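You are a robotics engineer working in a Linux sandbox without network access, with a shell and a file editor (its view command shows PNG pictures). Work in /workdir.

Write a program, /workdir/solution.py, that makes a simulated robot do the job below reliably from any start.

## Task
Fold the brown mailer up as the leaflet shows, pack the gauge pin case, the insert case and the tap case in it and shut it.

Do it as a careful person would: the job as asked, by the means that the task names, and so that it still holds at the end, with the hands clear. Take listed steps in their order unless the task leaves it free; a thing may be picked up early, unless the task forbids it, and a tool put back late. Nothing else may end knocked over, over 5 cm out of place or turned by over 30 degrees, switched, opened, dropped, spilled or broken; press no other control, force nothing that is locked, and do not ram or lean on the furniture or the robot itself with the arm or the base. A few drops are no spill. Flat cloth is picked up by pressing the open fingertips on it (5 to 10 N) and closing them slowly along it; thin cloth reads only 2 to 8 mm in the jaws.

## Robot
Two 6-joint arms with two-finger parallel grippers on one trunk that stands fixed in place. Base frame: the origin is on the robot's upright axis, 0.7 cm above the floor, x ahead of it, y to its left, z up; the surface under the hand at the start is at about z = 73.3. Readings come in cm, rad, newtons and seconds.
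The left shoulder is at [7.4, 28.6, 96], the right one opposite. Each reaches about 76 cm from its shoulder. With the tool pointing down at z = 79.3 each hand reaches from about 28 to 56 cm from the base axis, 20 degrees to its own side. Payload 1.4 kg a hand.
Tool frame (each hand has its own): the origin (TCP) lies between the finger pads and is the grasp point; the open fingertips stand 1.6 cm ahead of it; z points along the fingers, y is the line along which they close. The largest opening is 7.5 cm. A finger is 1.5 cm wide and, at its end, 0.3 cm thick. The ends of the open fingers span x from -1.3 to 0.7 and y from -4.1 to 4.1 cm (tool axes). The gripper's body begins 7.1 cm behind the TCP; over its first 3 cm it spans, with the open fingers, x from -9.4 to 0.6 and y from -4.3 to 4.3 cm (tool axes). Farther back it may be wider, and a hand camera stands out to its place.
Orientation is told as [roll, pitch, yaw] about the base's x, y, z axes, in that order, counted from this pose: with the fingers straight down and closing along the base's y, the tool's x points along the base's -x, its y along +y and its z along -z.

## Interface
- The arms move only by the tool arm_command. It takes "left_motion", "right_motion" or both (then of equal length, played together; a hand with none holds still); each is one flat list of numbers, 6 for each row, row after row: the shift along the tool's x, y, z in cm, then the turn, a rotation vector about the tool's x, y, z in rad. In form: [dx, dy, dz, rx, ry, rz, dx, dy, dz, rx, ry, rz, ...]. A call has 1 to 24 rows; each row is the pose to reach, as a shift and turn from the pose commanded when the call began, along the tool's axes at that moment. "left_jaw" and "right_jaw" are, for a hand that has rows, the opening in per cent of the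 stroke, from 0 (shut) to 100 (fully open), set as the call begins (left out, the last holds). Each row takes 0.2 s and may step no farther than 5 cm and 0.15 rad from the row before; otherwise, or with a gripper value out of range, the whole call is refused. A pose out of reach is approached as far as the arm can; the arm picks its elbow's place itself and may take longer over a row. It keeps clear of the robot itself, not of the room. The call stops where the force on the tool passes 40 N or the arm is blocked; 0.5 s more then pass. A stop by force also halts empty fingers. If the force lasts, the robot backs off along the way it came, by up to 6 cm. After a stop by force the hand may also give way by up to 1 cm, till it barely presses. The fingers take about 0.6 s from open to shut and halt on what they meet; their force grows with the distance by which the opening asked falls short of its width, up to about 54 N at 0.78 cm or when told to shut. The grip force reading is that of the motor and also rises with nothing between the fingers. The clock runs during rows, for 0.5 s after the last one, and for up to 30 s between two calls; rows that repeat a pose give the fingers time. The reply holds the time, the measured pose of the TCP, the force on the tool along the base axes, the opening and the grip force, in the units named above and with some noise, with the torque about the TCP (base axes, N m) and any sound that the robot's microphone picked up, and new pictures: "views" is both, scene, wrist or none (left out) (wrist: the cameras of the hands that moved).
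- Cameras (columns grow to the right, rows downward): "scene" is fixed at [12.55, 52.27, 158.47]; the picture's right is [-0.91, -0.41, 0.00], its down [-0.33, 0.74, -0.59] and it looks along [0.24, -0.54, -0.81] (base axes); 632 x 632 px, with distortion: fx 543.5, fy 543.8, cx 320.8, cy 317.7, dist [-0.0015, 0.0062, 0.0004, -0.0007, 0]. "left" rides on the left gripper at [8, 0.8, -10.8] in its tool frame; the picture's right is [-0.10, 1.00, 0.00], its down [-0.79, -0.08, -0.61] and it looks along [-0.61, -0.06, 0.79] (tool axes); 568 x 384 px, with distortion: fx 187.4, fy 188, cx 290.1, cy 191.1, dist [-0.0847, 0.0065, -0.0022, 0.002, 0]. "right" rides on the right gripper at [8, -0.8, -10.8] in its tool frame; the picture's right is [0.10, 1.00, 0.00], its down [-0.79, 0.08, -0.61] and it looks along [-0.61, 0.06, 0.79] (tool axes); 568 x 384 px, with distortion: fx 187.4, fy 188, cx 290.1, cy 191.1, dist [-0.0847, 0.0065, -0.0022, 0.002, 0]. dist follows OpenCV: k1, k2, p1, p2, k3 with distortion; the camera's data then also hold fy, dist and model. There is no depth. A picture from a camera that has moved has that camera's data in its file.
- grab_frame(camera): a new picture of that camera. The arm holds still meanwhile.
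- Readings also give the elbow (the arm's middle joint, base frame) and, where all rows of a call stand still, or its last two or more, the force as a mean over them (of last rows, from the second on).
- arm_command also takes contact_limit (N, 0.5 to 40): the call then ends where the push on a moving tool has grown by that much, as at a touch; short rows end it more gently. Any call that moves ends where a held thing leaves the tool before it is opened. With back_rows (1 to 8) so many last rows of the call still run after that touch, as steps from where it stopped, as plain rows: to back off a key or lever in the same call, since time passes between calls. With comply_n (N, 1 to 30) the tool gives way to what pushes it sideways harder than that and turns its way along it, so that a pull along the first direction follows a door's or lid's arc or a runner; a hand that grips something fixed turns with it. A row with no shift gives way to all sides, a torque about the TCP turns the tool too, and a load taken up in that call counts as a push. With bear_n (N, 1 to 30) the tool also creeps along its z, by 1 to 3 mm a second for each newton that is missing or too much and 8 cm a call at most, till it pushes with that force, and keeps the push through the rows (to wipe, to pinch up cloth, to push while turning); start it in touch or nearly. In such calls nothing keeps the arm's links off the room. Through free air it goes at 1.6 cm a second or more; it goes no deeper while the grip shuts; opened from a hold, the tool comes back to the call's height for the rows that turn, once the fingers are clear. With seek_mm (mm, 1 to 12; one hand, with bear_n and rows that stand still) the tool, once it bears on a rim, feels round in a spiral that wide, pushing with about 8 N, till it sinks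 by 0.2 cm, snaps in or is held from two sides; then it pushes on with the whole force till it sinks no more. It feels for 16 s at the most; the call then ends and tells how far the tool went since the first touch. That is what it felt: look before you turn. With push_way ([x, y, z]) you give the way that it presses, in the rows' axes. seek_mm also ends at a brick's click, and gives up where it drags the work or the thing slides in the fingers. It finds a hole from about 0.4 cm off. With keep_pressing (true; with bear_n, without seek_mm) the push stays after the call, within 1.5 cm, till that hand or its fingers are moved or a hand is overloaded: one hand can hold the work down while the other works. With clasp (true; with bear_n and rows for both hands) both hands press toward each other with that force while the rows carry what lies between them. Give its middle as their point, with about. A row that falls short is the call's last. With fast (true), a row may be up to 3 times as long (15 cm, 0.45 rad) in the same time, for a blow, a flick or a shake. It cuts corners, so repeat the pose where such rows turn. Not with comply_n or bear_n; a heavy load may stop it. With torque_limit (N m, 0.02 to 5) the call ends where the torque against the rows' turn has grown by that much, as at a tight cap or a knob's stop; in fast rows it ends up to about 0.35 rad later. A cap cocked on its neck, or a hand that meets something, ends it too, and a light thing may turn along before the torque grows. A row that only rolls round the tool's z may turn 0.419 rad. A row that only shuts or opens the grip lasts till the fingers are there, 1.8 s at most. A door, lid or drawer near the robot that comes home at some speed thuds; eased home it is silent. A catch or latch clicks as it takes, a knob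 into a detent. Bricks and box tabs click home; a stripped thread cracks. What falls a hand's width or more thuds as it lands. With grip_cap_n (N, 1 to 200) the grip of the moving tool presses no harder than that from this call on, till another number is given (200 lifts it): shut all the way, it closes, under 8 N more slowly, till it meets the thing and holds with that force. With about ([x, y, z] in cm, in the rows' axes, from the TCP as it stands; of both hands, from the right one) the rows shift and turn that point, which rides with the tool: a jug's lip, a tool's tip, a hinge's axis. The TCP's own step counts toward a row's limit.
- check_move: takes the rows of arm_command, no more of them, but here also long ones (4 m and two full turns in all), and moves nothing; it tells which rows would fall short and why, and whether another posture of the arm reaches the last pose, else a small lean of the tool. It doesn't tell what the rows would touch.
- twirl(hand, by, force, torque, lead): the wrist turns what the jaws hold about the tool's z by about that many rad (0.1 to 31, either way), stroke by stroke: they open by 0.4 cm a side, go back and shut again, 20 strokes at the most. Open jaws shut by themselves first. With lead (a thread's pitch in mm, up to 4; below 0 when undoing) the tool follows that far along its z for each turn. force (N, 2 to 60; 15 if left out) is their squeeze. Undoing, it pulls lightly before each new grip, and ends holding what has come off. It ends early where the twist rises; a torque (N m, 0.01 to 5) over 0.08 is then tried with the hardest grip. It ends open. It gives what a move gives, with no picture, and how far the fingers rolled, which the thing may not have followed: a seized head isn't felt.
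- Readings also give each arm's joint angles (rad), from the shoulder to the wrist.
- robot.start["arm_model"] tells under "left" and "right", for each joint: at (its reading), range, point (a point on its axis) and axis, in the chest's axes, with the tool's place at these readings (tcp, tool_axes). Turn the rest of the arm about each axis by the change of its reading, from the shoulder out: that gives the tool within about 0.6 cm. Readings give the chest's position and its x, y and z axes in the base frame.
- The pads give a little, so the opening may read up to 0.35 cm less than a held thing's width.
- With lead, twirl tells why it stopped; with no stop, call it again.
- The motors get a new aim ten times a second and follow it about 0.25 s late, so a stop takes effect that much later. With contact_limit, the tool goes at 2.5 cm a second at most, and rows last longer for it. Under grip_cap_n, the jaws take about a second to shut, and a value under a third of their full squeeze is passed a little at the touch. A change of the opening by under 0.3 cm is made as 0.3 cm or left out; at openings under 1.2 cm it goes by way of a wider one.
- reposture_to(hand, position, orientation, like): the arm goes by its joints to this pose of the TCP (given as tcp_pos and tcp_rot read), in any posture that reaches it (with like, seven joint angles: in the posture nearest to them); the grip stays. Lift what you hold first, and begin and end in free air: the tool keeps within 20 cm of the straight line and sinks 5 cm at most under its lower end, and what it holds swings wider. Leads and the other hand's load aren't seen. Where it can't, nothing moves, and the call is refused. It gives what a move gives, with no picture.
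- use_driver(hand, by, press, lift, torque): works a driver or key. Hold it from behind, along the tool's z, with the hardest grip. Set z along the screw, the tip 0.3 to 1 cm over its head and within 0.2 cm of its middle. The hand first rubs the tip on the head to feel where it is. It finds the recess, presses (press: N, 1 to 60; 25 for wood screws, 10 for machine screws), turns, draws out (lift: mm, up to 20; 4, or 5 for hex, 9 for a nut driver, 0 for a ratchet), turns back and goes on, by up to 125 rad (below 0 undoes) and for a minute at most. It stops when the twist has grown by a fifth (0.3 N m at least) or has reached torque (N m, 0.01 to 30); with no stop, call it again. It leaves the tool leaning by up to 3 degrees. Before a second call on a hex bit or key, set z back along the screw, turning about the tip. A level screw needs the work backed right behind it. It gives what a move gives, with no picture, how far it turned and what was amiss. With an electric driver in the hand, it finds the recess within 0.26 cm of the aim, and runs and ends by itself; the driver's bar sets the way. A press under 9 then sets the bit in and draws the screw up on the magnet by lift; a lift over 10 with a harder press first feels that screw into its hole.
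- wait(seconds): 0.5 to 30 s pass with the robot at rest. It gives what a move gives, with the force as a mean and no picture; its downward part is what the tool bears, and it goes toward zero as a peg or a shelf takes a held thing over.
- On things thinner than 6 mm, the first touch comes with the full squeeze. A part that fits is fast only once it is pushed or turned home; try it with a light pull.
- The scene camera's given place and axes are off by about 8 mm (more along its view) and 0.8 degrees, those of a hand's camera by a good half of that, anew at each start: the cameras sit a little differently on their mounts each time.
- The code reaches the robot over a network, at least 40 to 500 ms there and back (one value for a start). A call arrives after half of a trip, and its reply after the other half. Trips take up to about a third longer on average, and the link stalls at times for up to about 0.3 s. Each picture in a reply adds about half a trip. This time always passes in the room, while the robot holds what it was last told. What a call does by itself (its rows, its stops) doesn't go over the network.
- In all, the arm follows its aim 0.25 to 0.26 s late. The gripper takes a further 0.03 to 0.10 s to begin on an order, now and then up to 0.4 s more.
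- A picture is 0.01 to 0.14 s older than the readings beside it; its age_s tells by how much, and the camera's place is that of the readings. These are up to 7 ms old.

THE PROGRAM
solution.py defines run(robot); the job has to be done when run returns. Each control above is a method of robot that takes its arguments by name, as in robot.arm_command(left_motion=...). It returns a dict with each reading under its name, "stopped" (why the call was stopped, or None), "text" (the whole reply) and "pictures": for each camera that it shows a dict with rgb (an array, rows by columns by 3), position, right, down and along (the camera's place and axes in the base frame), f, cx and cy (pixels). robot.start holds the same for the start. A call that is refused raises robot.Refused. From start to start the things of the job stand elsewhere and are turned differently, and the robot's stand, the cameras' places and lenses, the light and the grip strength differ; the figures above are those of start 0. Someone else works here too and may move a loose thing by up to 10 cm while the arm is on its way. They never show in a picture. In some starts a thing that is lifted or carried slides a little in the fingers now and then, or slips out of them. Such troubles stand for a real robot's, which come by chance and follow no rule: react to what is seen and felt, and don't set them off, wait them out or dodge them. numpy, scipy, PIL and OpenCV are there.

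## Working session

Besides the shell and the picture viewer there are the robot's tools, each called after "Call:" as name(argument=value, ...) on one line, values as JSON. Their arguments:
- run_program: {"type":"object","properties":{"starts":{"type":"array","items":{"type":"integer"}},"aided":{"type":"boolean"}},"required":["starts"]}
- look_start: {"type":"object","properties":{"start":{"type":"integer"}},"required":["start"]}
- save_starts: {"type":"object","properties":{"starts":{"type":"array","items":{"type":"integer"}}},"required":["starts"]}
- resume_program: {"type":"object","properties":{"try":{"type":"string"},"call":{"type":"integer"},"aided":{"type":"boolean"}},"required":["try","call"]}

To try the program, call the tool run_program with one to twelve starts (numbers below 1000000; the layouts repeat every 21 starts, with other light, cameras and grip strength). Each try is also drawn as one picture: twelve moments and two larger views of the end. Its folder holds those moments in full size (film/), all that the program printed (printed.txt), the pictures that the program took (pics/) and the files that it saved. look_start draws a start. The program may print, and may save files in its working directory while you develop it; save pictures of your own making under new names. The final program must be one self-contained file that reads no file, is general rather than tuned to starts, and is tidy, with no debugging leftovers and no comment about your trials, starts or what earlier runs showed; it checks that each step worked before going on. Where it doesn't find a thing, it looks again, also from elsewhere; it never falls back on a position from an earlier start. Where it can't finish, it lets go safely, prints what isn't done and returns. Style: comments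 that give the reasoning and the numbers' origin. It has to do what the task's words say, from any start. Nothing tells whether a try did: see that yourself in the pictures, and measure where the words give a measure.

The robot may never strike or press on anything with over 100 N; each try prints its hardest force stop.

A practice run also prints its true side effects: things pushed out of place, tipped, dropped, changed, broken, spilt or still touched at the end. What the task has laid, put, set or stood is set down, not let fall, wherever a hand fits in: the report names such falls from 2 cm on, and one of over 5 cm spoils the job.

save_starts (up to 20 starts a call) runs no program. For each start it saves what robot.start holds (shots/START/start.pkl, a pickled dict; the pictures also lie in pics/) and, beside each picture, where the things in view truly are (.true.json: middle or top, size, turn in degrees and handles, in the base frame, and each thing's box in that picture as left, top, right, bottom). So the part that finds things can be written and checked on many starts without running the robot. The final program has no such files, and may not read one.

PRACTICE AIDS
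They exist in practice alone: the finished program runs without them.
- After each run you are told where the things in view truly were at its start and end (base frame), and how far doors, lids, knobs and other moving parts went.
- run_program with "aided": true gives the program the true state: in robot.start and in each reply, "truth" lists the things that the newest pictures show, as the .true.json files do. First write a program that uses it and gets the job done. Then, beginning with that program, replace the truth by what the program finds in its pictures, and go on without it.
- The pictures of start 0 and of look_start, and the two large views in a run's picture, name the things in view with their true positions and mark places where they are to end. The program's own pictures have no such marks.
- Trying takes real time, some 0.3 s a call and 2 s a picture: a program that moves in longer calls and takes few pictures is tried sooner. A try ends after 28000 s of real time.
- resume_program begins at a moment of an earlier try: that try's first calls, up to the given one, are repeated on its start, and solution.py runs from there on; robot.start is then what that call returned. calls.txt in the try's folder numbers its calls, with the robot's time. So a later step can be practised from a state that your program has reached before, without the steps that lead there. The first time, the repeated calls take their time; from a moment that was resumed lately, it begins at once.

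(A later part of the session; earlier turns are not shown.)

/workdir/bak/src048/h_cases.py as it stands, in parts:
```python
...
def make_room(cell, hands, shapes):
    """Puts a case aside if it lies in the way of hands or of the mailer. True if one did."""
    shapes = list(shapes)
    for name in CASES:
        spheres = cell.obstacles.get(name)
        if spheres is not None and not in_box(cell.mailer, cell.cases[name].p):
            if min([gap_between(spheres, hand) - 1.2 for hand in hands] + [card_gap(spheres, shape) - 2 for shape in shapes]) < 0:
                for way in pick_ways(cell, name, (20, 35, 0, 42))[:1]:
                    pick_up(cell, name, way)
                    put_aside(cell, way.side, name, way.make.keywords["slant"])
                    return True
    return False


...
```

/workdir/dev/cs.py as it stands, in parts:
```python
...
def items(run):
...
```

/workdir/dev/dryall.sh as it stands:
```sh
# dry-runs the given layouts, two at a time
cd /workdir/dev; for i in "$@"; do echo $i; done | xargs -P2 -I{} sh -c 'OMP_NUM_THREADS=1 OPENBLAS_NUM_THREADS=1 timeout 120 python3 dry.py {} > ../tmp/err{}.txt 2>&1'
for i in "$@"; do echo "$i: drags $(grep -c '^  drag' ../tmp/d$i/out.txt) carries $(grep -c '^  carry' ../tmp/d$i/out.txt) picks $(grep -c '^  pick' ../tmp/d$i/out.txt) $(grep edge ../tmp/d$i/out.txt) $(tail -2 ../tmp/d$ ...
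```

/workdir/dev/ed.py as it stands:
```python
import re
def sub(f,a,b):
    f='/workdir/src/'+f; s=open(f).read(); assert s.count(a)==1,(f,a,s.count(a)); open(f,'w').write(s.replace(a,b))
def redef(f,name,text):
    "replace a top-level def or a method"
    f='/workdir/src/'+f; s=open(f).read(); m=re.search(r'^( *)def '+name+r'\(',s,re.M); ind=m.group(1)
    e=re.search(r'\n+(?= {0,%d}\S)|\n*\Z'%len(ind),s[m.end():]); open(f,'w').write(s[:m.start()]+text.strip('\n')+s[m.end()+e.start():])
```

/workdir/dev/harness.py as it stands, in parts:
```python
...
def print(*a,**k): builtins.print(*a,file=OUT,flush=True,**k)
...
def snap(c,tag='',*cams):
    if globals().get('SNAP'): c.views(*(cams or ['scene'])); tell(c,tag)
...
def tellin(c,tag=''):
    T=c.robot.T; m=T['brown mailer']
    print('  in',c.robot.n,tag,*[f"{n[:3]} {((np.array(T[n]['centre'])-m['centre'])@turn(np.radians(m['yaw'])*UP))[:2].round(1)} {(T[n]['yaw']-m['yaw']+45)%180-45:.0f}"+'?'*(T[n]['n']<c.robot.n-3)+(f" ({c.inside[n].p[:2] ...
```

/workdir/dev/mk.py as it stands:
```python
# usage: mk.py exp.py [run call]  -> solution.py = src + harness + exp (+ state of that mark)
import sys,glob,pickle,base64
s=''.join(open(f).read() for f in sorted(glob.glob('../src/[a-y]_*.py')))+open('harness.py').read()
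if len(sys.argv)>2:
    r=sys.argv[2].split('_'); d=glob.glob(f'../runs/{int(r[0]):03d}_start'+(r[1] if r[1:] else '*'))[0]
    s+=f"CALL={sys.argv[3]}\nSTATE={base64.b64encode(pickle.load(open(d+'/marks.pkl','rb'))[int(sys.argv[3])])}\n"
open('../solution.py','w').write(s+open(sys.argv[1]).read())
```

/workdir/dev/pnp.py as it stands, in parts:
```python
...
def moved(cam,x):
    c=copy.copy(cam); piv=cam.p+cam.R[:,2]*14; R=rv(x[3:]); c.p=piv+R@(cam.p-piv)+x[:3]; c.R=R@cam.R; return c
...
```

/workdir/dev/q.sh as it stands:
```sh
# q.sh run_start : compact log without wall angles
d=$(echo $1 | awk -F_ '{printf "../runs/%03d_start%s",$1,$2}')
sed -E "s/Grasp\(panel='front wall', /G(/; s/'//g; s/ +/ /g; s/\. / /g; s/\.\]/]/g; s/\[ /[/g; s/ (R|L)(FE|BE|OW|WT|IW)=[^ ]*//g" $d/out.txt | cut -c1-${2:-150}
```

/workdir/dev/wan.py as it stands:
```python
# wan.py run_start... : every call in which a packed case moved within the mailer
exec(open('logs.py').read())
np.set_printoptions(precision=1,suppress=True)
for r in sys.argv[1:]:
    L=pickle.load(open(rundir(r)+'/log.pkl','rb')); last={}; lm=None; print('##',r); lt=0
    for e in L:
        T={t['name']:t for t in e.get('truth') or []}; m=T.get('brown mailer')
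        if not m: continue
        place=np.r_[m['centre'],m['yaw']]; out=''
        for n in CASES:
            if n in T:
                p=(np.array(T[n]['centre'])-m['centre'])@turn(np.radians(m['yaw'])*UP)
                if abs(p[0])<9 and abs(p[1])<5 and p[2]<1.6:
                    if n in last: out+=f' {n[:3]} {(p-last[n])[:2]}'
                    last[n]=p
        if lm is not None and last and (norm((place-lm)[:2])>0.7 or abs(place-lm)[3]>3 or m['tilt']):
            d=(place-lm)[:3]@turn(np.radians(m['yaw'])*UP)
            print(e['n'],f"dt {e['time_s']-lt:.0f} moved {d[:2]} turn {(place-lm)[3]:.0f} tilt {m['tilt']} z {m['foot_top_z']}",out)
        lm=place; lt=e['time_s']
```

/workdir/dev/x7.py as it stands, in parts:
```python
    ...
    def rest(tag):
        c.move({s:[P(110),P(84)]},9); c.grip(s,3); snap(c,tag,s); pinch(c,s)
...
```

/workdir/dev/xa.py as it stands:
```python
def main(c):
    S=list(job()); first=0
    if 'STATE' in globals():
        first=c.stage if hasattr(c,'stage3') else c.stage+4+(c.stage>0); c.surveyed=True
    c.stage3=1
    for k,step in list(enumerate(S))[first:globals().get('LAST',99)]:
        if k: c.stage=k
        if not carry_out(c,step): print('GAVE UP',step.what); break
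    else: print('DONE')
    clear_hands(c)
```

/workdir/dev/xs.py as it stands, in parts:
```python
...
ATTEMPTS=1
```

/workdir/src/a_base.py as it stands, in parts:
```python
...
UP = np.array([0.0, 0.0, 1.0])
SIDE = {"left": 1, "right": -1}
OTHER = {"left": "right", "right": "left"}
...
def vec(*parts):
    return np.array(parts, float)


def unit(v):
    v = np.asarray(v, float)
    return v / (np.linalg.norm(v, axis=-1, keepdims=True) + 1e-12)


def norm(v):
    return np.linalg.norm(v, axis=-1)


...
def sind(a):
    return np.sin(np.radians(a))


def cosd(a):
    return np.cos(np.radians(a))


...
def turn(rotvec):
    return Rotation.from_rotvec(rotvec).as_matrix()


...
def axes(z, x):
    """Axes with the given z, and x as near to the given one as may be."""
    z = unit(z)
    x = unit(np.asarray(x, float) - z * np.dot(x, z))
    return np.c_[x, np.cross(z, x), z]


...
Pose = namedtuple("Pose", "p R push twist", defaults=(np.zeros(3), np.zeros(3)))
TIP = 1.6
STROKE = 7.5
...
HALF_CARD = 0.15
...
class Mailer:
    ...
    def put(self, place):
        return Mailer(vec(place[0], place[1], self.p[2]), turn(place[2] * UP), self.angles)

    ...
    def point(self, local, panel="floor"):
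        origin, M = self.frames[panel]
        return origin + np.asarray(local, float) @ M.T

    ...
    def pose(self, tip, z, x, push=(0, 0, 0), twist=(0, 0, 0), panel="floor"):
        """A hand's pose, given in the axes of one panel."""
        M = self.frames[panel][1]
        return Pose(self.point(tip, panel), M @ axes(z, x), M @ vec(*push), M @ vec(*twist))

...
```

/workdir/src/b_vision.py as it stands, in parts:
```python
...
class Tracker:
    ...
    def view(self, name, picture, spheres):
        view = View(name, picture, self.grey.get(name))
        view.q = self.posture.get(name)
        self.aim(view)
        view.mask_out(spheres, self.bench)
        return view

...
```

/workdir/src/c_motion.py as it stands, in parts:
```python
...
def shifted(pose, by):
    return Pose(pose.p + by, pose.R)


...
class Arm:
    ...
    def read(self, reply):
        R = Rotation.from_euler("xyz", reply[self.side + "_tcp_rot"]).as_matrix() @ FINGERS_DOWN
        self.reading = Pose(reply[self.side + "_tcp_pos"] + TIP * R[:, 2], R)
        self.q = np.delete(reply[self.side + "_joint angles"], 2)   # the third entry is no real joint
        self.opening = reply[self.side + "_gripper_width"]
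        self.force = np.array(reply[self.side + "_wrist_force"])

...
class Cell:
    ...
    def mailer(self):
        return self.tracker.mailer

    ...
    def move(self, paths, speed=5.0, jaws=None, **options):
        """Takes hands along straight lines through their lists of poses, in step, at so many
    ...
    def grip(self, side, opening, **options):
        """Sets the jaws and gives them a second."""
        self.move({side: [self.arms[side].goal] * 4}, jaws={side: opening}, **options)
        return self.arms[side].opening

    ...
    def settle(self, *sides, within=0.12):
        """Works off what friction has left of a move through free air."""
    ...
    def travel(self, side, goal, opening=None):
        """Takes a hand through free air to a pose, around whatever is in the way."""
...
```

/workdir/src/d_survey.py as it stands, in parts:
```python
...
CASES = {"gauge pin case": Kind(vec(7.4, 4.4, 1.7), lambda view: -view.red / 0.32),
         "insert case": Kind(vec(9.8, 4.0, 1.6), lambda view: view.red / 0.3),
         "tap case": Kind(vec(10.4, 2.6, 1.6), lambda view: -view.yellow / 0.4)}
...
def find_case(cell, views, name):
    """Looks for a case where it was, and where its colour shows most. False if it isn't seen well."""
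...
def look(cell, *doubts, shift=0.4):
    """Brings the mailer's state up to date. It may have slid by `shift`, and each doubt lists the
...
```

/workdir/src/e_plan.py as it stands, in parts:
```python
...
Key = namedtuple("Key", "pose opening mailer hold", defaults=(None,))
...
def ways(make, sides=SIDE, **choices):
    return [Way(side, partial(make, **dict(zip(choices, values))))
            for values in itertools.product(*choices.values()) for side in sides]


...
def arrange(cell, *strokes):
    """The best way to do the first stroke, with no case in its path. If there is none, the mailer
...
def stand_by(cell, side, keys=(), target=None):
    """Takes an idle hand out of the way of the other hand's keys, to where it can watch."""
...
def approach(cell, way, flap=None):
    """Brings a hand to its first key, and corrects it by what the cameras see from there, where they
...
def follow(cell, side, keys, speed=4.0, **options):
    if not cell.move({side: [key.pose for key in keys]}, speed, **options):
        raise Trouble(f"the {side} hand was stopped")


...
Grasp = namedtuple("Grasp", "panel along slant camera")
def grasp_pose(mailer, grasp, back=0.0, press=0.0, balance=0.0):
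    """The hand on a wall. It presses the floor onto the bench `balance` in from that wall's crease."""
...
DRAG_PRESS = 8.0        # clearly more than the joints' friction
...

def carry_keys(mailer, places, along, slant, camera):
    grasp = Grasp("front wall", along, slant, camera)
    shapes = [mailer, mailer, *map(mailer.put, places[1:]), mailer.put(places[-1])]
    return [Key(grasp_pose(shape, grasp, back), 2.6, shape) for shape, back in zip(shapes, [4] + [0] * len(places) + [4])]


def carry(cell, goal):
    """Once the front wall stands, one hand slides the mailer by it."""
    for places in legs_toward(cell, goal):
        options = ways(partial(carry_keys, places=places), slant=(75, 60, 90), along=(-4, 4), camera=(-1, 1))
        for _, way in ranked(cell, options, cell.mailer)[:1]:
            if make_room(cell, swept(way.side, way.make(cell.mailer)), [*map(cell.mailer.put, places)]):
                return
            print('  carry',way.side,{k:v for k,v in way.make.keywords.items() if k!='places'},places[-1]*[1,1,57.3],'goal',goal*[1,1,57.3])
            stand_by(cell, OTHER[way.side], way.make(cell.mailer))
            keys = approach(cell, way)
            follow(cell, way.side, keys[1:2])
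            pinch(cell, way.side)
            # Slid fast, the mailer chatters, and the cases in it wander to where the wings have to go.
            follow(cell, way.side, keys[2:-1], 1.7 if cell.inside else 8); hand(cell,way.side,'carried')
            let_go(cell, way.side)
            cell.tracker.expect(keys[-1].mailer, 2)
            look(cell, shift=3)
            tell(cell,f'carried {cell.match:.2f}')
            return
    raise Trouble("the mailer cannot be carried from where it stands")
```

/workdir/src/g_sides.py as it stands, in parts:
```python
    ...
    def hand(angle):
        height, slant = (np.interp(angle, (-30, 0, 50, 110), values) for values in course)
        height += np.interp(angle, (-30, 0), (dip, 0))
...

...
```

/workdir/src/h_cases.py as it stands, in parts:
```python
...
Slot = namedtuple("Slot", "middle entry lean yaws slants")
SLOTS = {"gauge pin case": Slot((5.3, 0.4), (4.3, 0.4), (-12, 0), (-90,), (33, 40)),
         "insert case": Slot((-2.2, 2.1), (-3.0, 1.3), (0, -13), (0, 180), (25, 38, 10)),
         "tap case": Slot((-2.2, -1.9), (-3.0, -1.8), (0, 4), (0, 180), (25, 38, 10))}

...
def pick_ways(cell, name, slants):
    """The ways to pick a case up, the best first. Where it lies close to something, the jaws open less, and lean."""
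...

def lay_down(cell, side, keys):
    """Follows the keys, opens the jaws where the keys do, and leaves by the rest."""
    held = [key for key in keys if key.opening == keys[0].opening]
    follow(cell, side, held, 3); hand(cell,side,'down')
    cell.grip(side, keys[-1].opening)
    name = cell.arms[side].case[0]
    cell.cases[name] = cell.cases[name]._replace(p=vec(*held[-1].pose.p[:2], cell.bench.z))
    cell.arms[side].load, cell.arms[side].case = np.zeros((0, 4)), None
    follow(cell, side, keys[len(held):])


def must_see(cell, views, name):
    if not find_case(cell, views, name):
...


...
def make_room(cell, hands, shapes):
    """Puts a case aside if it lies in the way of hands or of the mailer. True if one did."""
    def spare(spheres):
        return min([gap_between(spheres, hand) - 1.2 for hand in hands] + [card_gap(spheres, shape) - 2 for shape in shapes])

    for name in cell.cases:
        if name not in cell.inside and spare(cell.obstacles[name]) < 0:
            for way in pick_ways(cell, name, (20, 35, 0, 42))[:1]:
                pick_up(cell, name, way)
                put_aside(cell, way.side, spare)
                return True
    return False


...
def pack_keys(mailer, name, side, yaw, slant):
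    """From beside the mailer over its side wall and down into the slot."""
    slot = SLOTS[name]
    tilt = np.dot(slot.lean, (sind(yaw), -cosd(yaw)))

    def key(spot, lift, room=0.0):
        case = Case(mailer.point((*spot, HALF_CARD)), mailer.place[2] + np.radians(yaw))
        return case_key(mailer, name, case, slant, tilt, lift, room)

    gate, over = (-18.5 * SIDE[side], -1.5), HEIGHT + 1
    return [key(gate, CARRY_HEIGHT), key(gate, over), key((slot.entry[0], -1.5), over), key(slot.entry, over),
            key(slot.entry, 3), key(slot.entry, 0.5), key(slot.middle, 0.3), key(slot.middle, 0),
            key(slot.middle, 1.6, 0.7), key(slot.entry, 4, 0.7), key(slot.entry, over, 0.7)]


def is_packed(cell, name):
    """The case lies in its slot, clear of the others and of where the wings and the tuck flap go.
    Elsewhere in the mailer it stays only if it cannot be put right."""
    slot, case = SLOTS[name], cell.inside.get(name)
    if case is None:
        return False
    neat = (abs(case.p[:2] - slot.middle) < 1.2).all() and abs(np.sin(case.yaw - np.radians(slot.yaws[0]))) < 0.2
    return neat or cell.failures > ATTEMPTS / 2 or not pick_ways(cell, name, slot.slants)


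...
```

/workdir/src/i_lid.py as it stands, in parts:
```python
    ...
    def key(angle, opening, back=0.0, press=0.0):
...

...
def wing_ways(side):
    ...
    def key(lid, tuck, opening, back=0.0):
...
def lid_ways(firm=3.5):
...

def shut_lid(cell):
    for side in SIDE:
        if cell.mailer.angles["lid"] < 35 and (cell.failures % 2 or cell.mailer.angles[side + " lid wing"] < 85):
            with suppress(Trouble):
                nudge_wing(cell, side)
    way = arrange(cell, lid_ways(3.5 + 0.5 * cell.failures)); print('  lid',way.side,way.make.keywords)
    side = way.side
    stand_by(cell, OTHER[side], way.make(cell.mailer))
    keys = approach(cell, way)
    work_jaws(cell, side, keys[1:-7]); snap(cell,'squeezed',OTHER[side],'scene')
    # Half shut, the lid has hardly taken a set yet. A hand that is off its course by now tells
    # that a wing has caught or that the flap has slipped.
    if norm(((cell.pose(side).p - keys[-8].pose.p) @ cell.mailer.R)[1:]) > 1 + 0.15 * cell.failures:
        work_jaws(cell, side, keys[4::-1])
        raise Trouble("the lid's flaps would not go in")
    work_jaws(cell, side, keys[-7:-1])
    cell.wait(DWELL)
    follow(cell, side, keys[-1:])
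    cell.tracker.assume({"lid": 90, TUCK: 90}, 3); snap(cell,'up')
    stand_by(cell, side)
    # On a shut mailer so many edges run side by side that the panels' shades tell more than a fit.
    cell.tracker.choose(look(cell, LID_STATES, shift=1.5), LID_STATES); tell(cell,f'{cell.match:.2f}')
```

```bash
cd /workdir/dev && cat > /tmp/e2.py <<'EOF'
exec(open('ed.py').read())
F='h_cases.py'
sub(F,'''         "insert case": Slot((-2.2, 2.1), (-3.0, 1.3), (0, -13), (0, 180), (25, 38, 10)),
         "tap case": Slot((-2.2, -1.9), (-3.0, -1.8), (0, 4), (0, 180), (25, 38, 10))}''',
'''         "insert case": Slot((-2.3, 2.4), (-3.0, 1.3), (0, -13), (0, 180), (25, 38, 10)),
         "tap case": Slot((-2.2, -2.3), (-3.0, -2.2), (0, 8), (0, 180), (25, 38, 10))}''')
redef(F,'lay_down','''def lay_down(cell, side, keys):
    """Follows the keys, opens the jaws where the keys do, and leaves by the rest."""
    held = [key for key in keys if key.opening == keys[0].opening]
    follow(cell, side, held[:-1], 3); hand(cell,side,'low')
    cell.settle(side, within=0.3)
    follow(cell, side, held[-1:], 3); hand(cell,side,'down')
    cell.grip(side, keys[-1].opening)
    name = cell.arms[side].case[0]
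    cell.cases[name] = cell.cases[name]._replace(p=vec(*held[-1].pose.p[:2], cell.bench.z))
    cell.arms[side].load, cell.arms[side].case = np.zeros((0, 4)), None
    follow(cell, side, keys[len(held):])
''')
sub(F,"key(slot.entry, 3), key(slot.entry, 0.5), key(slot.middle, 0.3), key(slot.middle, 0),","key(slot.entry, 3), key(slot.entry, 1.1), key(slot.middle, 1.0), key(slot.middle, 0),")
redef(F,'is_packed','''def overlook_keys(mailer, height, roll):
    """The hand's camera faces the floor from where no wall hides a case, and the fingers are beside it in the picture."""
    eye = vec(0, -0.3 * height, height)
    R = mailer.R @ axes(-eye, (cosd(roll), sind(roll), 0)) @ turn([0, 0.3, 0])
    return [Key(Pose(mailer.point(eye) - R @ (8, 0, -10.8 - TIP), R), STROKE, mailer)]


def inspect(cell, *names):
    """Finds anew the cases that lie in the mailer, and the named ones."""
    way = arrange(cell, ways(overlook_keys, height=(25, 30, 22), roll=(0, 180, 30, 150, -30, -150, 60, 120))); print('  inspect',way.side,way.make.keywords)
    keys = way.make(cell.mailer)
    stand_by(cell, OTHER[way.side], keys)
    cell.travel(way.side, keys[0].pose, STROKE)
    views = look(cell, shift=1)
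    for name in {*cell.inside, *names}:
        if not find_case(cell, [view for view in views if view.name == way.side], name):
            must_see(cell, views, name)
    tellin(cell)


def is_packed(cell, name):
    """The case lies in its slot. Elsewhere in the mailer it stays only if it cannot be taken up again."""
    slot, case = SLOTS[name], cell.inside.get(name)
    if case is None:
        return False
    neat = (abs(case.p[:2] - slot.middle) < (2.2, 1.5)).all() and abs(np.sin(case.yaw - np.radians(slot.yaws[0]))) < 0.2
    return neat or cell.failures > ATTEMPTS / 2 or not pick_ways(cell, name, slot.slants)


def shove_keys(mailer, spot, lean, camera):
    return [Key(mailer.pose(spot + high * vec(0, -sind(lean), cosd(lean)), (0, sind(lean), -cosd(lean)), camera), 0, mailer)
            for high in (6, 0)]


def shove(cell, name):
    """A fingertip on top of a case slides it to its slot. The arm is too soft to do that by distance,
    so it pulls harder and harder till it reads that it is there."""
    case = cell.inside[name]
    spot = vec(*case.p[:2], HALF_CARD + CASES[name].size[2])
    way = arrange(cell, ways(partial(shove_keys, spot=spot), lean=(15, 30, 0), camera=((1, 0, 0), (-1, 0, 0), (0, -1, 0)))); print('  shove',name,way.side,way.make.keywords)
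    side = way.side
    stand_by(cell, OTHER[side], way.make(cell.mailer))
    above, on = (key.pose for key in approach(cell, way))
    by = cell.mailer.R @ vec(*(SLOTS[name].middle - case.p[:2]), 0)
    cell.move({side: [on, on._replace(push=-DRAG_PRESS * UP)]})
    start = cell.pose(side).p
    for pull in np.arange(1.5, 10, 0.5):
        cell.move({side: [on._replace(push=pull * unit(by) - DRAG_PRESS * UP)]}); snap(cell,'',OTHER[side]); hand(cell,side,f'pull {pull}'); tellin(cell)
        went = cell.pose(side).p - start
        if went @ unit(by) > norm(by) - 0.15:
            break
    cell.move({side: [Pose(on.p + went, on.R, -DRAG_PRESS * UP), shifted(on, went), shifted(above, went)]})


def tidy(cell):
    """Sees to it that no case lies where a wing or the tuck flap goes. True if one had to be moved."""
    inspect(cell)
    for name, case in cell.inside.items():
        reach = abs(turn(case.yaw * UP)) @ CASES[name].size / 2
        if abs(case.p[0]) + reach[0] > 8.15 or reach[1] - case.p[1] > 4.6:   # 0.4 short of their inner faces
            shove(cell, name)
            return True
    return False
''')
sub(F,'''    stand_by(cell, side)
    must_see(cell, look(cell, shift=1), name)''','''    inspect(cell, name)''')
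sub('i_lid.py','''def shut_lid(cell):
    for side in SIDE:''','''def shut_lid(cell):
    for attempt in range(4 * (cell.mailer.angles["lid"] < 15)):
        arrange(cell, lid_ways())
        if not tidy(cell):
            break
    for side in SIDE:''')
redef('e_plan.py','carry_keys','''def carry_keys(mailer, places, along, slant, camera):
    """The front is lifted a little: pressed on the bench, the mailer chatters, and the cases in it wander."""
    grasp = Grasp("front wall", along, slant, camera)
    shapes = [mailer, mailer, mailer, *map(mailer.put, places[1:]), *[mailer.put(places[-1])] * 2]
    course = [(4, 0), (0, 0), *[(0, LIFT)] * len(places), (0, 0), (4, 0)]
    return [Key(shifted(grasp_pose(shape, grasp, back), lift * UP), 2.6, shape) for shape, (back, lift) in zip(shapes, course)]
''')
sub('e_plan.py','def carry_keys','LIFT = 0.7\n\n\ndef carry_keys')
EOF
python3 /tmp/e2.py && python3 mk.py xa.py && timeout 570 sh dryall.sh 19 9 4 7 2>&1 | tail -20; grep -h inspect ../tmp/d{19,9,4,7}/out.txt | sort | uniq -c
```

```text
19: drags 1 carries 3 picks 2   edge 34.0 0.12 leaflet 84.0     if name not in cell.inside and spare(cell.obstacles[name]) < 0: KeyError: 'gauge pin case' 
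9: drags 1 carries 2 picks 3   edge 18.5 0.09 leaflet 56.0     if name not in cell.inside and spare(cell.obstacles[name]) < 0: KeyError: 'gauge pin case' 
4: drags 1 carries 2 picks 3   edge 17.0 0.06 leaflet 59.0     if name not in cell.inside and spare(cell.obstacles[name]) < 0: KeyError: 'gauge pin case' 
7: drags 1 carries 2 picks 4   edge 17.5 -0.06 leaflet 65.0     if name not in cell.inside and spare(cell.obstacles[name]) < 0: KeyError: 'gauge pin case' 
      4     way = arrange(cell, ways(overlook_keys, height=(25, 30, 22), roll=(0, 180, 30, 150, -30, -150, 60, 120))); print('  inspect',way.side,way.make.keywords)
      4   File "solution.py", line 2178, in inspect
```

```bash
cd /workdir/dev && cat > /tmp/e3.py <<'EOF'
exec(open('ed.py').read())
F='h_cases.py'
sub(F,'''    for name in cell.cases:
        if name not in cell.inside and spare''','''    for name in CASES:
        if name in cell.obstacles and name not in cell.inside and spare''')
sub(F,"for name in {*cell.inside, *names}:","for name in [*cell.inside, *names]:")
EOF
python3 /tmp/e3.py && python3 mk.py xa.py && timeout 570 sh dryall.sh 19 9 4 7 2>&1 | tail -20; grep -h inspect ../tmp/d{19,9,4,7}/out.txt | sort | uniq -c
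```

```text
19: drags 1 carries 3 picks 2   edge 34.0 0.12 leaflet 84.0     T=c.robot.T; m=T['brown mailer'] KeyError: 'brown mailer' 
9: drags 1 carries 2 picks 3   edge 18.5 0.09 leaflet 56.0     T=c.robot.T; m=T['brown mailer'] KeyError: 'brown mailer' 
4: drags 1 carries 2 picks 3   edge 17.0 0.06 leaflet 59.0     T=c.robot.T; m=T['brown mailer'] KeyError: 'brown mailer' 
7: drags 1 carries 2 picks 4   edge 17.5 -0.06 leaflet 65.0     T=c.robot.T; m=T['brown mailer'] KeyError: 'brown mailer' 
      4     inspect(cell, name)
      4   File "solution.py", line 2186, in inspect
      1   inspect left {'height': 25, 'roll': 150}
      1   inspect left {'height': 25, 'roll': 180}
      2   inspect right {'height': 25, 'roll': 30}
```

```bash
cd /workdir/dev && sed -i "s/    T=c.robot.T; m=T\['brown mailer'\]/    T=c.robot.T; m=T.get('brown mailer')\n    if not m: return print('  in',c.robot.n,tag,*[f'{n[:3]} {k.p[:2].round(1)} {(np.degrees(k.yaw)+45)%180-45:.0f}' for n,k in c.inside.items()])/" harness.py && python3 mk.py xa.py && timeout 570 sh dryall.sh 19 9 4 7 2>&1 | tail -20; grep -h inspect ../tmp/d{19,9,4,7}/out.txt | sort | uniq -c
```

```text
19: drags 1 carries 15 picks 4   edge 34.0 0.12 leaflet 84.0 DONE == MARK 783 end t 1623.8999999999917 cpu 49 
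      5 shut the lid: the lid's flaps would not go in	TROUBLE 7 ['carry_out', 'shut_lid']
9: drags 1 carries 6 picks 5   edge 18.5 0.09 leaflet 56.0 DONE == MARK 539 end t 1048.8999999999992 cpu 52 
      1 shut the lid: the lid's flaps would not go in	TROUBLE 7 ['carry_out', 'shut_lid']
4: drags 1 carries 6 picks 5   edge 17.0 0.06 leaflet 59.0 DONE == MARK 540 end t 1016.5999999999989 cpu 38 
7: drags 1 carries 6 picks 6   edge 17.5 -0.06 leaflet 65.0 DONE == MARK 545 end t 1056.4999999999989 cpu 39 
      1 shut the lid: the lid's flaps would not go in	TROUBLE 7 ['carry_out', 'shut_lid']
      3   inspect left {'height': 25, 'roll': 0}
      1   inspect left {'height': 25, 'roll': 150}
      3   inspect left {'height': 25, 'roll': 180}
      3   inspect left {'height': 25, 'roll': 30}
      8   inspect right {'height': 25, 'roll': 0}
      2   inspect right {'height': 25, 'roll': 120}
      1   inspect right {'height': 25, 'roll': 180}
      2   inspect right {'height': 25, 'roll': 30}
```

```bash
cd /workdir/dev && cat > xt.py <<'EOF'
SNAP=1
def main(c):
    inspect(c)
    arrange(c, wing_ways('left')); tellin(c,'carried')
    for k in range(3):
        if not tidy(c): break
EOF
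python3 mk.py xt.py 59_19 724
```

```text
(no output)
```

Call:
resume_program(try="059_start19", call=724, aided=true)

```text
start 19: the program ran to its end; ended at 1261 s after 84 calls; force stops 0; side effects: none; picture: runs/060_start19/film.png
truly, at the start (base frame, cm): brown mailer middle [54.4, 13.4, 73.2], turned 79.0 degrees; gauge pin case middle [74.8, -13.5, 73.9], turned 152.0 degrees; brown mailer inside top [54.1, 13.5, 73.3], turned 79.0 degrees; insert case middle [68.8, 40.6, 73.8], turned -118.0 degrees; tap case middle [49.3, -22.0, 73.8], turned 66.0 degrees; brown mailer tuck flap middle [30.7, 18.1, 73.2], turned to -0.0 degrees (shut 90.0, open 0.0); brown mailer lid middle [38.3, 16.6, 73.2], turned to -0.0 degrees (shut 90.0, open 0.0); brown mailer right lid wing middle [40.3, 27.2, 73.2], turned to 0.0 degrees (shut 90.0, open 0.0); brown mailer back wall middle [46.3, 15.0, 73.2], turned to -0.0 degrees (shut 90.0, open 0.0); brown mailer right back ear middle [48.7, 26.6, 73.2], turned to 0.0 degrees (shut 90.0, open 0.0); brown mailer left lid wing middle [36.2, 6.0, 73.2], turned to 0.0 degrees (shut 90.0, open 0.0); brown mailer left back ear middle [44.1, 3.3, 73.2], turned to 0.0 degrees (shut 90.0, open 0.0); brown mailer right outer wall middle [56.9, 25.9, 73.2], turned to -0.0 degrees (shut 90.0, open 0.0); brown mailer right wall top middle [57.5, 29.1, 73.2], turned to 0.0 degrees (shut 90.0, open 0.0); brown mailer right inner wall middle [58.1, 32.2, 73.2], turned to 0.0 degrees (shut 90.0, open 0.0); brown mailer left outer wall middle [52.0, 0.9, 73.2], turned to -0.0 degrees (shut 90.0, open 0.0)
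truly, at the end (base frame, cm): brown mailer middle [44.3, 10.9, 73.2], turned -92.0 degrees; gauge pin case middle [44.2, 5.2, 74.2], turned 174.0 degrees; brown mailer inside top [44.7, 10.9, 73.3], turned -92.0 degrees; insert case middle [47.3, 12.0, 74.1], turned 85.0 degrees; tap case middle [42.7, 13.8, 74.1], turned 88.0 degrees; brown mailer left wall top middle [44.7, 20.4, 79.0], turned to 87.1 degrees (shut 90.0, open 0.0); brown mailer lid middle [49.8, 10.7, 84.2], turned to -0.5 degrees (shut 90.0, open 0.0); brown mailer front wall middle [38.9, 11.1, 76.0], turned to 89.9 degrees (shut 90.0, open 0.0); brown mailer left lid wing middle [50.2, 21.5, 84.3], turned to 1.3 degrees (shut 90.0, open 0.0); brown mailer left inner wall middle [44.6, 20.0, 76.2], turned to 92.2 degrees (shut 90.0, open 0.0); brown mailer tuck flap middle [49.9, 10.7, 92.0], turned to 0.0 degrees (shut 90.0, open 0.0); brown mailer left outer wall middle [44.7, 20.8, 76.1], turned to 89.5 degrees (shut 90.0, open 0.0); brown mailer back wall middle [49.7, 10.7, 76.1], turned to 89.6 degrees (shut 90.0, open 0.0); brown mailer right wall top middle [43.9, 1.4, 79.0], turned to 87.8 degrees (shut 90.0, open 0.0); brown mailer right inner wall middle [43.9, 1.8, 76.1], turned to 91.5 degrees (shut 90.0, open 0.0); brown mailer right outer wall middle [43.8, 1.1, 76.1], turned to 89.5 degrees (shut 90.0, open 0.0)
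truly, parts that move: brown mailer tuck flap turns from 90 (shut) to 0 (open) degrees: -0 at the start, -0 to -0 on the way, 0 at the end; brown mailer lid turns from 90 (shut) to 0 (open) degrees: -0 at the start, -1.2 to 1.5 on the way, -0.5 at the end; brown mailer right lid wing turns from 90 (shut) to 0 (open) degrees: 0 at the start, -17.3 to 1 on the way, -4.2 at the end; brown mailer back wall turns from 90 (shut) to 0 (open) degrees: -0 at the start, -0.2 to 147.8 on the way, 89.6 at the end; brown mailer right back ear turns from 90 (shut) to 0 (open) degrees: 0 at the start, -27.4 to 147.8 on the way, 89.5 at the end; brown mailer left lid wing turns from 90 (shut) to 0 (open) degrees: 0 at the start, 0 to 4.5 on the way, 1.3 at the end; brown mailer left back ear turns from 90 (shut) to 0 (open) degrees: 0 at the start, -27.8 to 150.5 on the way, 89.5 at the end; brown mailer right outer wall turns from 90 (shut) to 0 (open) degrees: -0 at the start, -0 to 90.4 on the way, 89.5 at the end
```

```bash
cd /workdir/dev; sh q.sh 60_19 150 | sed 's/ FW=.*//' | head -70
```

```text
 inspect left {height: 25, roll: 0}
 in 728 gau [5.5 0.1] 87 ([5.6 0.1] 89) ins [-1.5 2.6] -3 ([-1.5 2.7] -3) tap [-3.7 -1.6] 1 ([-3.5 -1.6] 1)
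 carry left {slant: 75, along: 4, camera: -1} [44 12 -90.01] goal [44 12 -90.01]
 743 l carried at [-2.1 -12.7 3.4] err [0.4 0.2 0.1] [0 -0 -2] F [1 1 4] T [-5 4 -23] w 0.27
 >> 749 carried 0.83 [44.1 11.3 73.2] -92 | 44.3 10.9 73.2 -92.0 0
 in 749 carried gau [5.7 0.1] 86 ([5.6 0.1] 89) ins [-1.2 3 ] -3 ([-1.5 2.7] -3) tap [-3.7 -1.6] 1 ([-3.5 -1.6] 1)
 inspect left {height: 25, roll: 0}
 in 755 gau [5.7 0.1] 86 ([5.6 0.2] 87) ins [-1.2 3 ] -3 ([-1.2 3.2] -3) tap [-3.7 -1.6] 1 ([-3.6 -1.6] 0)
 shove tap case left {spot: array([-3.59, -1.62, 1.75]), lean: 15, camera: (-1, 0, 0)}
 >> 769 [44.1 11.2 73.2] -92 | 44.3 10.9 73.2 -92.0 0
 769 l pull 1.5 at [-3.3 -2.2 1.6] err [0.3 -0.6 -0.1] [-1 -0 -0] F [-3 -1 11] T [1 13 3] w 0.0
 in 769 gau [5.7 0.1] 86 ([5.6 0.2] 87) ins [-1.2 3 ] -3 ([-1.2 3.2] -3) tap [-3.7 -1.6] 1 ([-3.6 -1.6] 0)
 >> 771 [44.1 11.2 73.2] -92 | 44.3 10.9 73.2 -92.0 0
 771 l pull 2.0 at [-3.3 -2.2 1.6] err [0.3 -0.6 -0.1] [-1 -0 -0] F [-2 -2 12] T [1 11 -1] w 0.0
 in 771 gau [5.7 0.1] 86 ([5.6 0.2] 87) ins [-1.2 3 ] -3 ([-1.2 3.2] -3) tap [-3.7 -1.6] 1 ([-3.6 -1.6] 0)
 >> 773 [44.1 11.2 73.2] -92 | 44.3 10.9 73.2 -92.0 0
 773 l pull 2.5 at [-3.2 -2.2 1.6] err [0.4 -0.6 -0.1] [-1 -0 -0] F [-2 -1 11] T [-1 15 -5] w 0.0
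 in 773 gau [5.7 0.1] 86 ([5.6 0.2] 87) ins [-1.2 3 ] -3 ([-1.2 3.2] -3) tap [-3.7 -1.6] 1 ([-3.6 -1.6] 0)
 >> 775 [44.1 11.2 73.2] -92 | 44.3 10.9 73.2 -92.0 0
 775 l pull 3.0 at [-3.2 -2.2 1.6] err [0.4 -0.6 -0.1] [-1 -0 -0] F [-4 -3 12] T [-2 16 -3] w 0.0
 in 775 gau [5.7 0.1] 86 ([5.6 0.2] 87) ins [-1.2 3 ] -3 ([-1.2 3.2] -3) tap [-3.7 -1.6] 1 ([-3.6 -1.6] 0)
 >> 777 [44.1 11.2 73.2] -92 | 44.3 10.9 73.2 -92.0 0
 777 l pull 3.5 at [-3.2 -2.2 1.6] err [0.4 -0.6 -0.1] [-1 -0 -0] F [-4 -3 12] T [4 17 0] w 0.0
 in 777 gau [5.7 0.1] 86 ([5.6 0.2] 87) ins [-1.2 3 ] -3 ([-1.2 3.2] -3) tap [-3.7 -1.6] 1 ([-3.6 -1.6] 0)
 >> 779 [44.1 11.2 73.2] -92 | 44.3 10.9 73.2 -92.0 0
 779 l pull 4.0 at [-3.2 -2.3 1.6] err [0.4 -0.6 -0.1] [-1 -0 -0] F [-3 1 12] T [-1 19 0] w 0.0
 in 779 gau [5.7 0.1] 86 ([5.6 0.2] 87) ins [-1.2 3 ] -3 ([-1.2 3.2] -3) tap [-3.7 -1.6] 1 ([-3.6 -1.6] 0)
 >> 781 [44.1 11.2 73.2] -92 | 44.3 10.9 73.2 -92.0 0
 781 l pull 4.5 at [-3.2 -2.3 1.6] err [0.4 -0.7 -0.2] [-1 -0 -1] F [-3 -1 12] T [2 16 6] w 0.0
 in 781 gau [5.7 0.1] 86 ([5.6 0.2] 87) ins [-1.2 3 ] -3 ([-1.2 3.2] -3) tap [-3.7 -1.6] 1 ([-3.6 -1.6] 0)
 >> 783 [44.1 11.2 73.2] -92 | 44.3 10.9 73.2 -92.0 0
 783 l pull 5.0 at [-3.2 -2.3 1.6] err [0.4 -0.7 -0.2] [-1 -0 -1] F [-4 -1 11] T [1 23 1] w 0.0
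 in 783 gau [5.7 0.1] 86 ([5.6 0.2] 87) ins [-1.2 3 ] -3 ([-1.2 3.2] -3) tap [-3.7 -1.6] 1 ([-3.6 -1.6] 0)
 >> 785 [44.1 11.2 73.2] -92 | 44.3 10.9 73.2 -92.0 0
 785 l pull 5.5 at [-3.2 -2.3 1.6] err [0.4 -0.7 -0.2] [-1 -0 -0] F [-4 -0 11] T [1 26 -1] w 0.0
 in 785 gau [5.7 0.1] 86 ([5.6 0.2] 87) ins [-1.2 3 ] -3 ([-1.2 3.2] -3) tap [-3.7 -1.6] 1 ([-3.6 -1.6] 0)
 >> 787 [44.1 11.2 73.2] -92 | 44.3 10.9 73.2 -92.0 0
 787 l pull 6.0 at [-3.1 -2.3 1.6] err [0.5 -0.6 -0.2] [-1 -0 -0] F [-5 -2 11] T [0 23 0] w 0.0
 in 787 gau [5.7 0.1] 86 ([5.6 0.2] 87) ins [-1.2 3 ] -3 ([-1.2 3.2] -3) tap [-3.7 -1.6] 1 ([-3.6 -1.6] 0)
 >> 789 [44.1 11.2 73.2] -92 | 44.3 10.9 73.2 -92.0 0
 789 l pull 6.5 at [-3.1 -2.3 1.6] err [0.5 -0.6 -0.2] [-1 -0 -0] F [-6 -1 12] T [1 28 1] w 0.0
 in 789 gau [5.7 0.1] 86 ([5.6 0.2] 87) ins [-1.2 3 ] -3 ([-1.2 3.2] -3) tap [-3.6 -1.6] 1 ([-3.6 -1.6] 0)
 >> 791 [44.1 11.2 73.2] -92 | 44.3 10.9 73.2 -92.0 0
 791 l pull 7.0 at [-3 -2.3 1.6] err [0.6 -0.7 -0.2] [-1 -0 -1] F [-5 1 11] T [1 26 0] w 0.0
 in 791 gau [5.7 0.1] 86 ([5.6 0.2] 87) ins [-1.2 3 ] -3 ([-1.2 3.2] -3) tap [-3.6 -1.6] 1 ([-3.6 -1.6] 0)
 >> 793 [44.1 11.2 73.2] -92 | 44.3 10.9 73.2 -92.0 0
 793 l pull 7.5 at [-3 -2.3 1.6] err [0.6 -0.7 -0.2] [-1 -0 -1] F [-5 2 11] T [7 28 -1] w 0.0
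 in 793 gau [5.7 0.1] 86 ([5.6 0.2] 87) ins [-1.2 3 ] -3 ([-1.2 3.2] -3) tap [-3.6 -1.6] 1 ([-3.6 -1.6] 0)
 >> 795 [44.1 11.2 73.2] -92 | 44.3 10.9 73.2 -92.0 0
 795 l pull 8.0 at [-2.9 -2.3 1.6] err [0.7 -0.7 -0.2] [-1 -1 -1] F [-5 1 12] T [3 33 -1] w 0.0
 in 795 gau [5.7 0.1] 86 ([5.6 0.2] 87) ins [-1.2 3 ] -3 ([-1.2 3.2] -3) tap [-3.6 -1.6] 1 ([-3.6 -1.6] 0)
 >> 797 [44.1 11.2 73.2] -92 | 44.3 10.9 73.2 -92.0 0
 797 l pull 8.5 at [-2.9 -2.3 1.6] err [0.7 -0.7 -0.2] [-1 -1 -1] F [-5 2 11] T [3 31 8] w 0.0
 in 797 gau [5.7 0.1] 86 ([5.6 0.2] 87) ins [-1.2 3 ] -3 ([-1.2 3.2] -3) tap [-3.6 -1.6] 1 ([-3.6 -1.6] 0)
 >> 799 [44.1 11.2 73.2] -92 | 44.3 10.9 73.2 -92.0 0
 799 l pull 9.0 at [-2.3 -2.3 1.6] err [1.3 -0.7 -0.2] [-1 -2 -1] F [-5 -1 12] T [7 36 7] w 0.0
 in 799 gau [5.7 0.1] 86 ([5.6 0.2] 87) ins [-1.2 3 ] -3 ([-1.2 3.2] -3) tap [-2.8 -1.7] 0 ([-3.6 -1.6] 0)
 >> 801 [44.1 11.2 73.2] -92 | 44.3 10.9 73.2 -92.0 0
 801 l pull 9.5 at [-2.2 -2.4 1.6] err [1.4 -0.8 -0.2] [-1 -2 -1] F [-5 -0 13] T [9 35 4] w 0.0
 in 801 gau [5.7 0.1] 86 ([5.6 0.2] 87) ins [-1.2 3 ] -3 ([-1.2 3.2] -3) tap [-2.8 -1.7] 0 ([-3.6 -1.6] 0)
 inspect left {height: 25, roll: 0}
 in 808 gau [5.7 0.1] 86 ([5.7 0.2] 89) ins [-1.2 3 ] -3 ([-1.2 3.2] -3) tap [-2.8 -1.7] 0 ([-2.7 -1.7] 0)
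== MARK 808 end t 1261.0 cpu 4
```

```bash
cd /workdir/dev && cat > /tmp/e4.py <<'EOF'
exec(open('ed.py').read())
F='h_cases.py'
sub(F,'''    for pull in np.arange(1.5, 10, 0.5):
        cell.move({side: [on._replace(push=pull * unit(by) - DRAG_PRESS * UP)]}); snap(cell,'',OTHER[side]); hand(cell,side,f'pull {pull}'); tellin(cell)
''','''    for pull in np.arange(3, 14, 0.4):
        cell.move({side: [on._replace(push=pull * unit(by) + press)]})
''')
sub(F,'''    cell.move({side: [on, on._replace(push=-DRAG_PRESS * UP)]})''','''    cell.move({side: [on, on._replace(push=press)]})''')
sub(F,'''    by = cell.mailer.R @ vec(*(SLOTS[name].middle - case.p[:2]), 0)''','''    by, press = cell.mailer.R @ vec(*(SLOTS[name].middle - case.p[:2]), 0), -0.8 * DRAG_PRESS * UP''')
sub(F,'''norm(by) - 0.15:
            break
    cell.move({side: [Pose(on.p + went, on.R, -DRAG_PRESS * UP), shifted(on, went), shifted(above, went)]})''','''norm(by):
            break
    hand(cell,side,f'pull {pull}')
    cell.move({side: [Pose(on.p + went, on.R, press), shifted(on, went), shifted(above, went)]})''')
E='e_plan.py'
sub(E,'LIFT = 0.7\n\n\n','')
redef(E,'carry_keys','''def carry_keys(mailer, places, lift, along, slant, camera):
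    grasp = Grasp("front wall", along, slant, camera)
    shapes = [mailer, mailer, mailer, *map(mailer.put, places[1:]), *[mailer.put(places[-1])] * 2]
    course = [(4, 0), (0, 0), *[(0, lift)] * len(places), (0, 0), (4, 0)]
    return [Key(shifted(grasp_pose(shape, grasp, back), up * UP), 2.6, shape) for shape, (back, up) in zip(shapes, course)]
''')
sub(E,'''    """Once the front wall stands, one hand slides the mailer by it."""
''','''    """Once the front wall stands, one hand slides the mailer by it. It chatters on the bench, which
    makes cases in it wander, so with those it goes slowly and with its front lifted."""
    lift, speed = (1.5, 2) if cell.inside else (0, 8)
''')
sub(E,"partial(carry_keys, places=places)","partial(carry_keys, places=places, lift=lift)")
sub(E,'''            # Slid fast, the mailer chatters, and the cases in it wander to where the wings have to go.
            follow(cell, way.side, keys[2:-1], 1.7 if cell.inside else 8)''','''            follow(cell, way.side, keys[2:-1], speed)''')
EOF
python3 /tmp/e4.py && sed -i 's/^SNAP=1//' xt.py && cat > xt.py <<'EOF'
exec_=0
EOF
cat xa.py > xt.py && sed -i 's/^def main(c):/def main(c):\n    inspect(c)/' xt.py && python3 mk.py xt.py 59_19 724
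```

```text
(no output)
```

Call:
resume_program(try="059_start19", call=724, aided=true)

```text
start 19: the program ran to its end; ended at 1520 s after 195 calls; force stops 0; side effects: none; picture: runs/061_start19/film.png
truly, at the start (base frame, cm): brown mailer middle [54.4, 13.4, 73.2], turned 79.0 degrees; gauge pin case middle [74.8, -13.5, 73.9], turned 152.0 degrees; brown mailer inside top [54.1, 13.5, 73.3], turned 79.0 degrees; insert case middle [68.8, 40.6, 73.8], turned -118.0 degrees; tap case middle [49.3, -22.0, 73.8], turned 66.0 degrees; brown mailer tuck flap middle [30.7, 18.1, 73.2], turned to -0.0 degrees (shut 90.0, open 0.0); brown mailer lid middle [38.3, 16.6, 73.2], turned to -0.0 degrees (shut 90.0, open 0.0); brown mailer right lid wing middle [40.3, 27.2, 73.2], turned to 0.0 degrees (shut 90.0, open 0.0); brown mailer back wall middle [46.3, 15.0, 73.2], turned to -0.0 degrees (shut 90.0, open 0.0); brown mailer right back ear middle [48.7, 26.6, 73.2], turned to 0.0 degrees (shut 90.0, open 0.0); brown mailer left lid wing middle [36.2, 6.0, 73.2], turned to 0.0 degrees (shut 90.0, open 0.0); brown mailer left back ear middle [44.1, 3.3, 73.2], turned to 0.0 degrees (shut 90.0, open 0.0); brown mailer right outer wall middle [56.9, 25.9, 73.2], turned to -0.0 degrees (shut 90.0, open 0.0); brown mailer right wall top middle [57.5, 29.1, 73.2], turned to 0.0 degrees (shut 90.0, open 0.0); brown mailer right inner wall middle [58.1, 32.2, 73.2], turned to 0.0 degrees (shut 90.0, open 0.0); brown mailer left outer wall middle [52.0, 0.9, 73.2], turned to -0.0 degrees (shut 90.0, open 0.0)
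truly, at the end (base frame, cm): brown mailer right wall top middle [41.8, -21.5, 79.0], turned to 87.8 degrees (shut 90.0, open 0.0); brown mailer lid middle [42.2, -11.9, 78.7], turned to 91.2 degrees (shut 90.0, open 0.0); brown mailer right lid wing middle [41.9, -20.6, 76.6], turned to 91.1 degrees (shut 90.0, open 0.0); brown mailer right outer wall middle [41.8, -21.8, 76.1], turned to 89.5 degrees (shut 90.0, open 0.0); brown mailer front wall middle [36.7, -11.7, 76.0], turned to 89.1 degrees (shut 90.0, open 0.0); brown mailer tuck flap middle [37.0, -11.8, 75.9], turned to 88.3 degrees (shut 90.0, open 0.0); brown mailer back wall middle [47.5, -12.1, 76.1], turned to 91.3 degrees (shut 90.0, open 0.0); brown mailer left wall top middle [42.5, -2.4, 79.0], turned to 87.3 degrees (shut 90.0, open 0.0); brown mailer left inner wall middle [42.5, -2.8, 76.2], turned to 92.0 degrees (shut 90.0, open 0.0); brown mailer left outer wall middle [42.5, -2.1, 76.1], turned to 89.5 degrees (shut 90.0, open 0.0)
truly, parts that move: brown mailer tuck flap turns from 90 (shut) to 0 (open) degrees: -0 at the start, -13.9 to 128.1 on the way, 88.3 at the end; brown mailer lid turns from 90 (shut) to 0 (open) degrees: -0 at the start, -34.9 to 91.2 on the way, 91.2 at the end; brown mailer right lid wing turns from 90 (shut) to 0 (open) degrees: 0 at the start, -4.2 to 157 on the way, 91.1 at the end; brown mailer back wall turns from 90 (shut) to 0 (open) degrees: -0 at the start, -0 to 91.3 on the way, 91.3 at the end; brown mailer right back ear turns from 90 (shut) to 0 (open) degrees: 0 at the start, 0 to 0 on the way, 0 at the end; brown mailer left lid wing turns from 90 (shut) to 0 (open) degrees: 0 at the start, 0 to 157.1 on the way, 91.7 at the end; brown mailer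 left back ear turns from 90 (shut) to 0 (open) degrees: 0 at the start, 0 to 89.5 on the way, 89.5 at the end; brown mailer right outer wall turns from 90 (shut) to 0 (open) degrees: -0 at the start, -0 to 89.5 on the way, 89.5 at the end
```

```bash
cd /workdir/dev; sh q.sh 61_19 150 | sed 's/ FW=[^ ]* BW=[^ ]*//' | grep -v '^ [0-9]* [lr] at\|>>.*carried' | head -70; python3 wan.py 61_19 | cut -c1-130
```

```text
 inspect left {height: 25, roll: 0}
 in 728 gau [5.5 0.1] 87 ([5.5 0.1] 89) ins [-1.5 2.6] -3 ([-1.5 2.7] -3) tap [-3.7 -1.6] 1 ([-3.6 -1.6] 1)
 carry left {lift: 1.5, slant: 75, along: 4, camera: -1} [44 12 -90.01] goal [44 12 -90.01]
 743 l carried at [-2.3 -13.2 3.5] err [0.2 -0.3 0.1] [-1 -0 -0] F [1 -1 3] T [-7 5 -11] w 0.27
 wing left {side: left, lean: 42}
 765 l top at [-5.1 3.9 12 ] err [0.2 -0.4 -0.1] [-1 -0 -0] F [-4 -4 13] T [23 6 -12] w 0.21
 >> 772 0.75 [43.5 11.6 73.2] -89 | 43.6 11.3 73.2 -89.0 0 RLW=-4/-4 LLW=113/92
== MARK 772 fold the left lid wing t 1253.8 cpu 2
 carry left {lift: 1.5, slant: 75, along: -4, camera: -1} [42 -12 -90.01] goal [42 -12 -90.01]
 789 l carried at [19.2 -7.4 3.9] err [-0.2 -0 0.5] [0 0 0] F [-1 -1 3] T [0 -26 -4] w 0.27
 wing right {side: right, lean: 42}
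 812 r top at [5 4 12] err [-0.3 -0.3 -0.1] [-1 1 0] F [3 -4 12] T [9 7 19] w 0.21
 >> 819 0.77 [42.2 -11.7 73.2] -92 | 42.2 -11.8 73.2 -92.0 0 RLW=92/91 LLW=110/92
== MARK 819 fold the right lid wing t 1344.0 cpu 4
 tuck {side: right, sway: 48, slant: 48, held: G(along=-5.0, slant=45, camera=-1)}
 846 r top at [4.1 10.6 14.3] err [-0 0.1 0.8] [1 0 0] F [0 -1 5] T [-17 5 4] w 0.21
 >> 856 0.86 [42.5 -11.8 73.2] -92 | 42.5 -12.0 73.2 -92.0 0 LID=-3/-4 TF=64/66 RLW=89/91 LLW=107/92
== MARK 856 fold the tuck flap t 1404.4 cpu 5
 inspect right {height: 25, roll: 0}
 in 866 gau [5.6 0.2] 88 ([5.7 0.2] 88) ins [-1.6 2.4] -2 ([-1.7 2.7] 1) tap [-3.6 -1.7] 2 ([-3.6 -1.6] 1)
 shove tap case right {spot: array([-3.59, -1.65, 1.75]), lean: 15, camera: (1, 0, 0)}
 883 r pull 6.199999999999999 at [-1.7 -2.6 1.7] err [1.8 -0.9 -0.1] [-1 -4 -1] F [-5 1 12] T [-1 12 5] w 0.0
 inspect right {height: 25, roll: 0}
 in 890 gau [5.6 0.2] 88 ([5.5 0.2] 87) ins [-1.5 2.4] -2 ([-1.6 2.7] -1) tap [-2.3 -1.9] 1 ([-2.4 -1.8] 1)
 lid right {lean: -20, camera: -1, firm: 3.5}
 >> 918 0.75 [42.1 -11.8 73.2] -92 | 42.2 -11.9 73.2 -92.0 0 LID=91/91 TF=88/88 RLW=90/91 LLW=106/92
== MARK 918 shut the lid t 1517.4 cpu 8
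DONE
== MARK 919 end t 1520.1 cpu 8
## 61_19
742 dt 5 moved [-7.7 -5.6] turn 19 tilt 2 z [73.0, 73.7]  gau [-0.  0.] ins [-0.1 -0. ] tap [-0.  0.]
743 dt 3 moved [-3.6 -1.1] turn 9 tilt 0 z [73.0, 73.3]  gau [ 0.1 -0.1] ins [0.1 0. ] tap [-0. -0.]
763 dt 6 moved [ 0.2 -0.3] turn 2 tilt 4 z [73.0, 74.1]  gau [0.  0.1] ins [-0.   0.1] tap [0. 0.]
787 dt 6 moved [ 7.  -1.3] turn 0 tilt 3 z [73.0, 74.2]  gau [0.  0.1] ins [0.  0.1] tap [ 0.1 -0. ]
788 dt 5 moved [ 9.3 -0.5] turn 0 tilt 2 z [73.0, 74.1]  gau [0. 0.] ins [0. 0.] tap [0.  0.1]
789 dt 4 moved [ 6.8 -0.1] turn -1 tilt 1 z [73.0, 73.6]  gau [-0.1 -0. ] ins [-0. -0.] tap [-0.1 -0.1]
790 dt 1 moved [0. 0.] turn 0 tilt 1 z [73.0, 73.6]  gau [0. 0.] ins [0. 0.] tap [0. 0.]
810 dt 5 moved [-0.2 -0.2] turn -1 tilt 3 z [73.0, 73.9]  gau [ 0.1 -0. ] ins [0.1 0.1] tap [0. 0.]
845 dt 5 moved [0.1 0.2] turn 1 tilt 1 z [73.0, 73.5]  gau [0. 0.] ins [-0.1  0. ] tap [-0.   0.1]
846 dt 16 moved [0. 0.] turn 0 tilt 1 z [73.0, 73.5]  gau [0. 0.] ins [-0.   0.1] tap [0. 0.]
```

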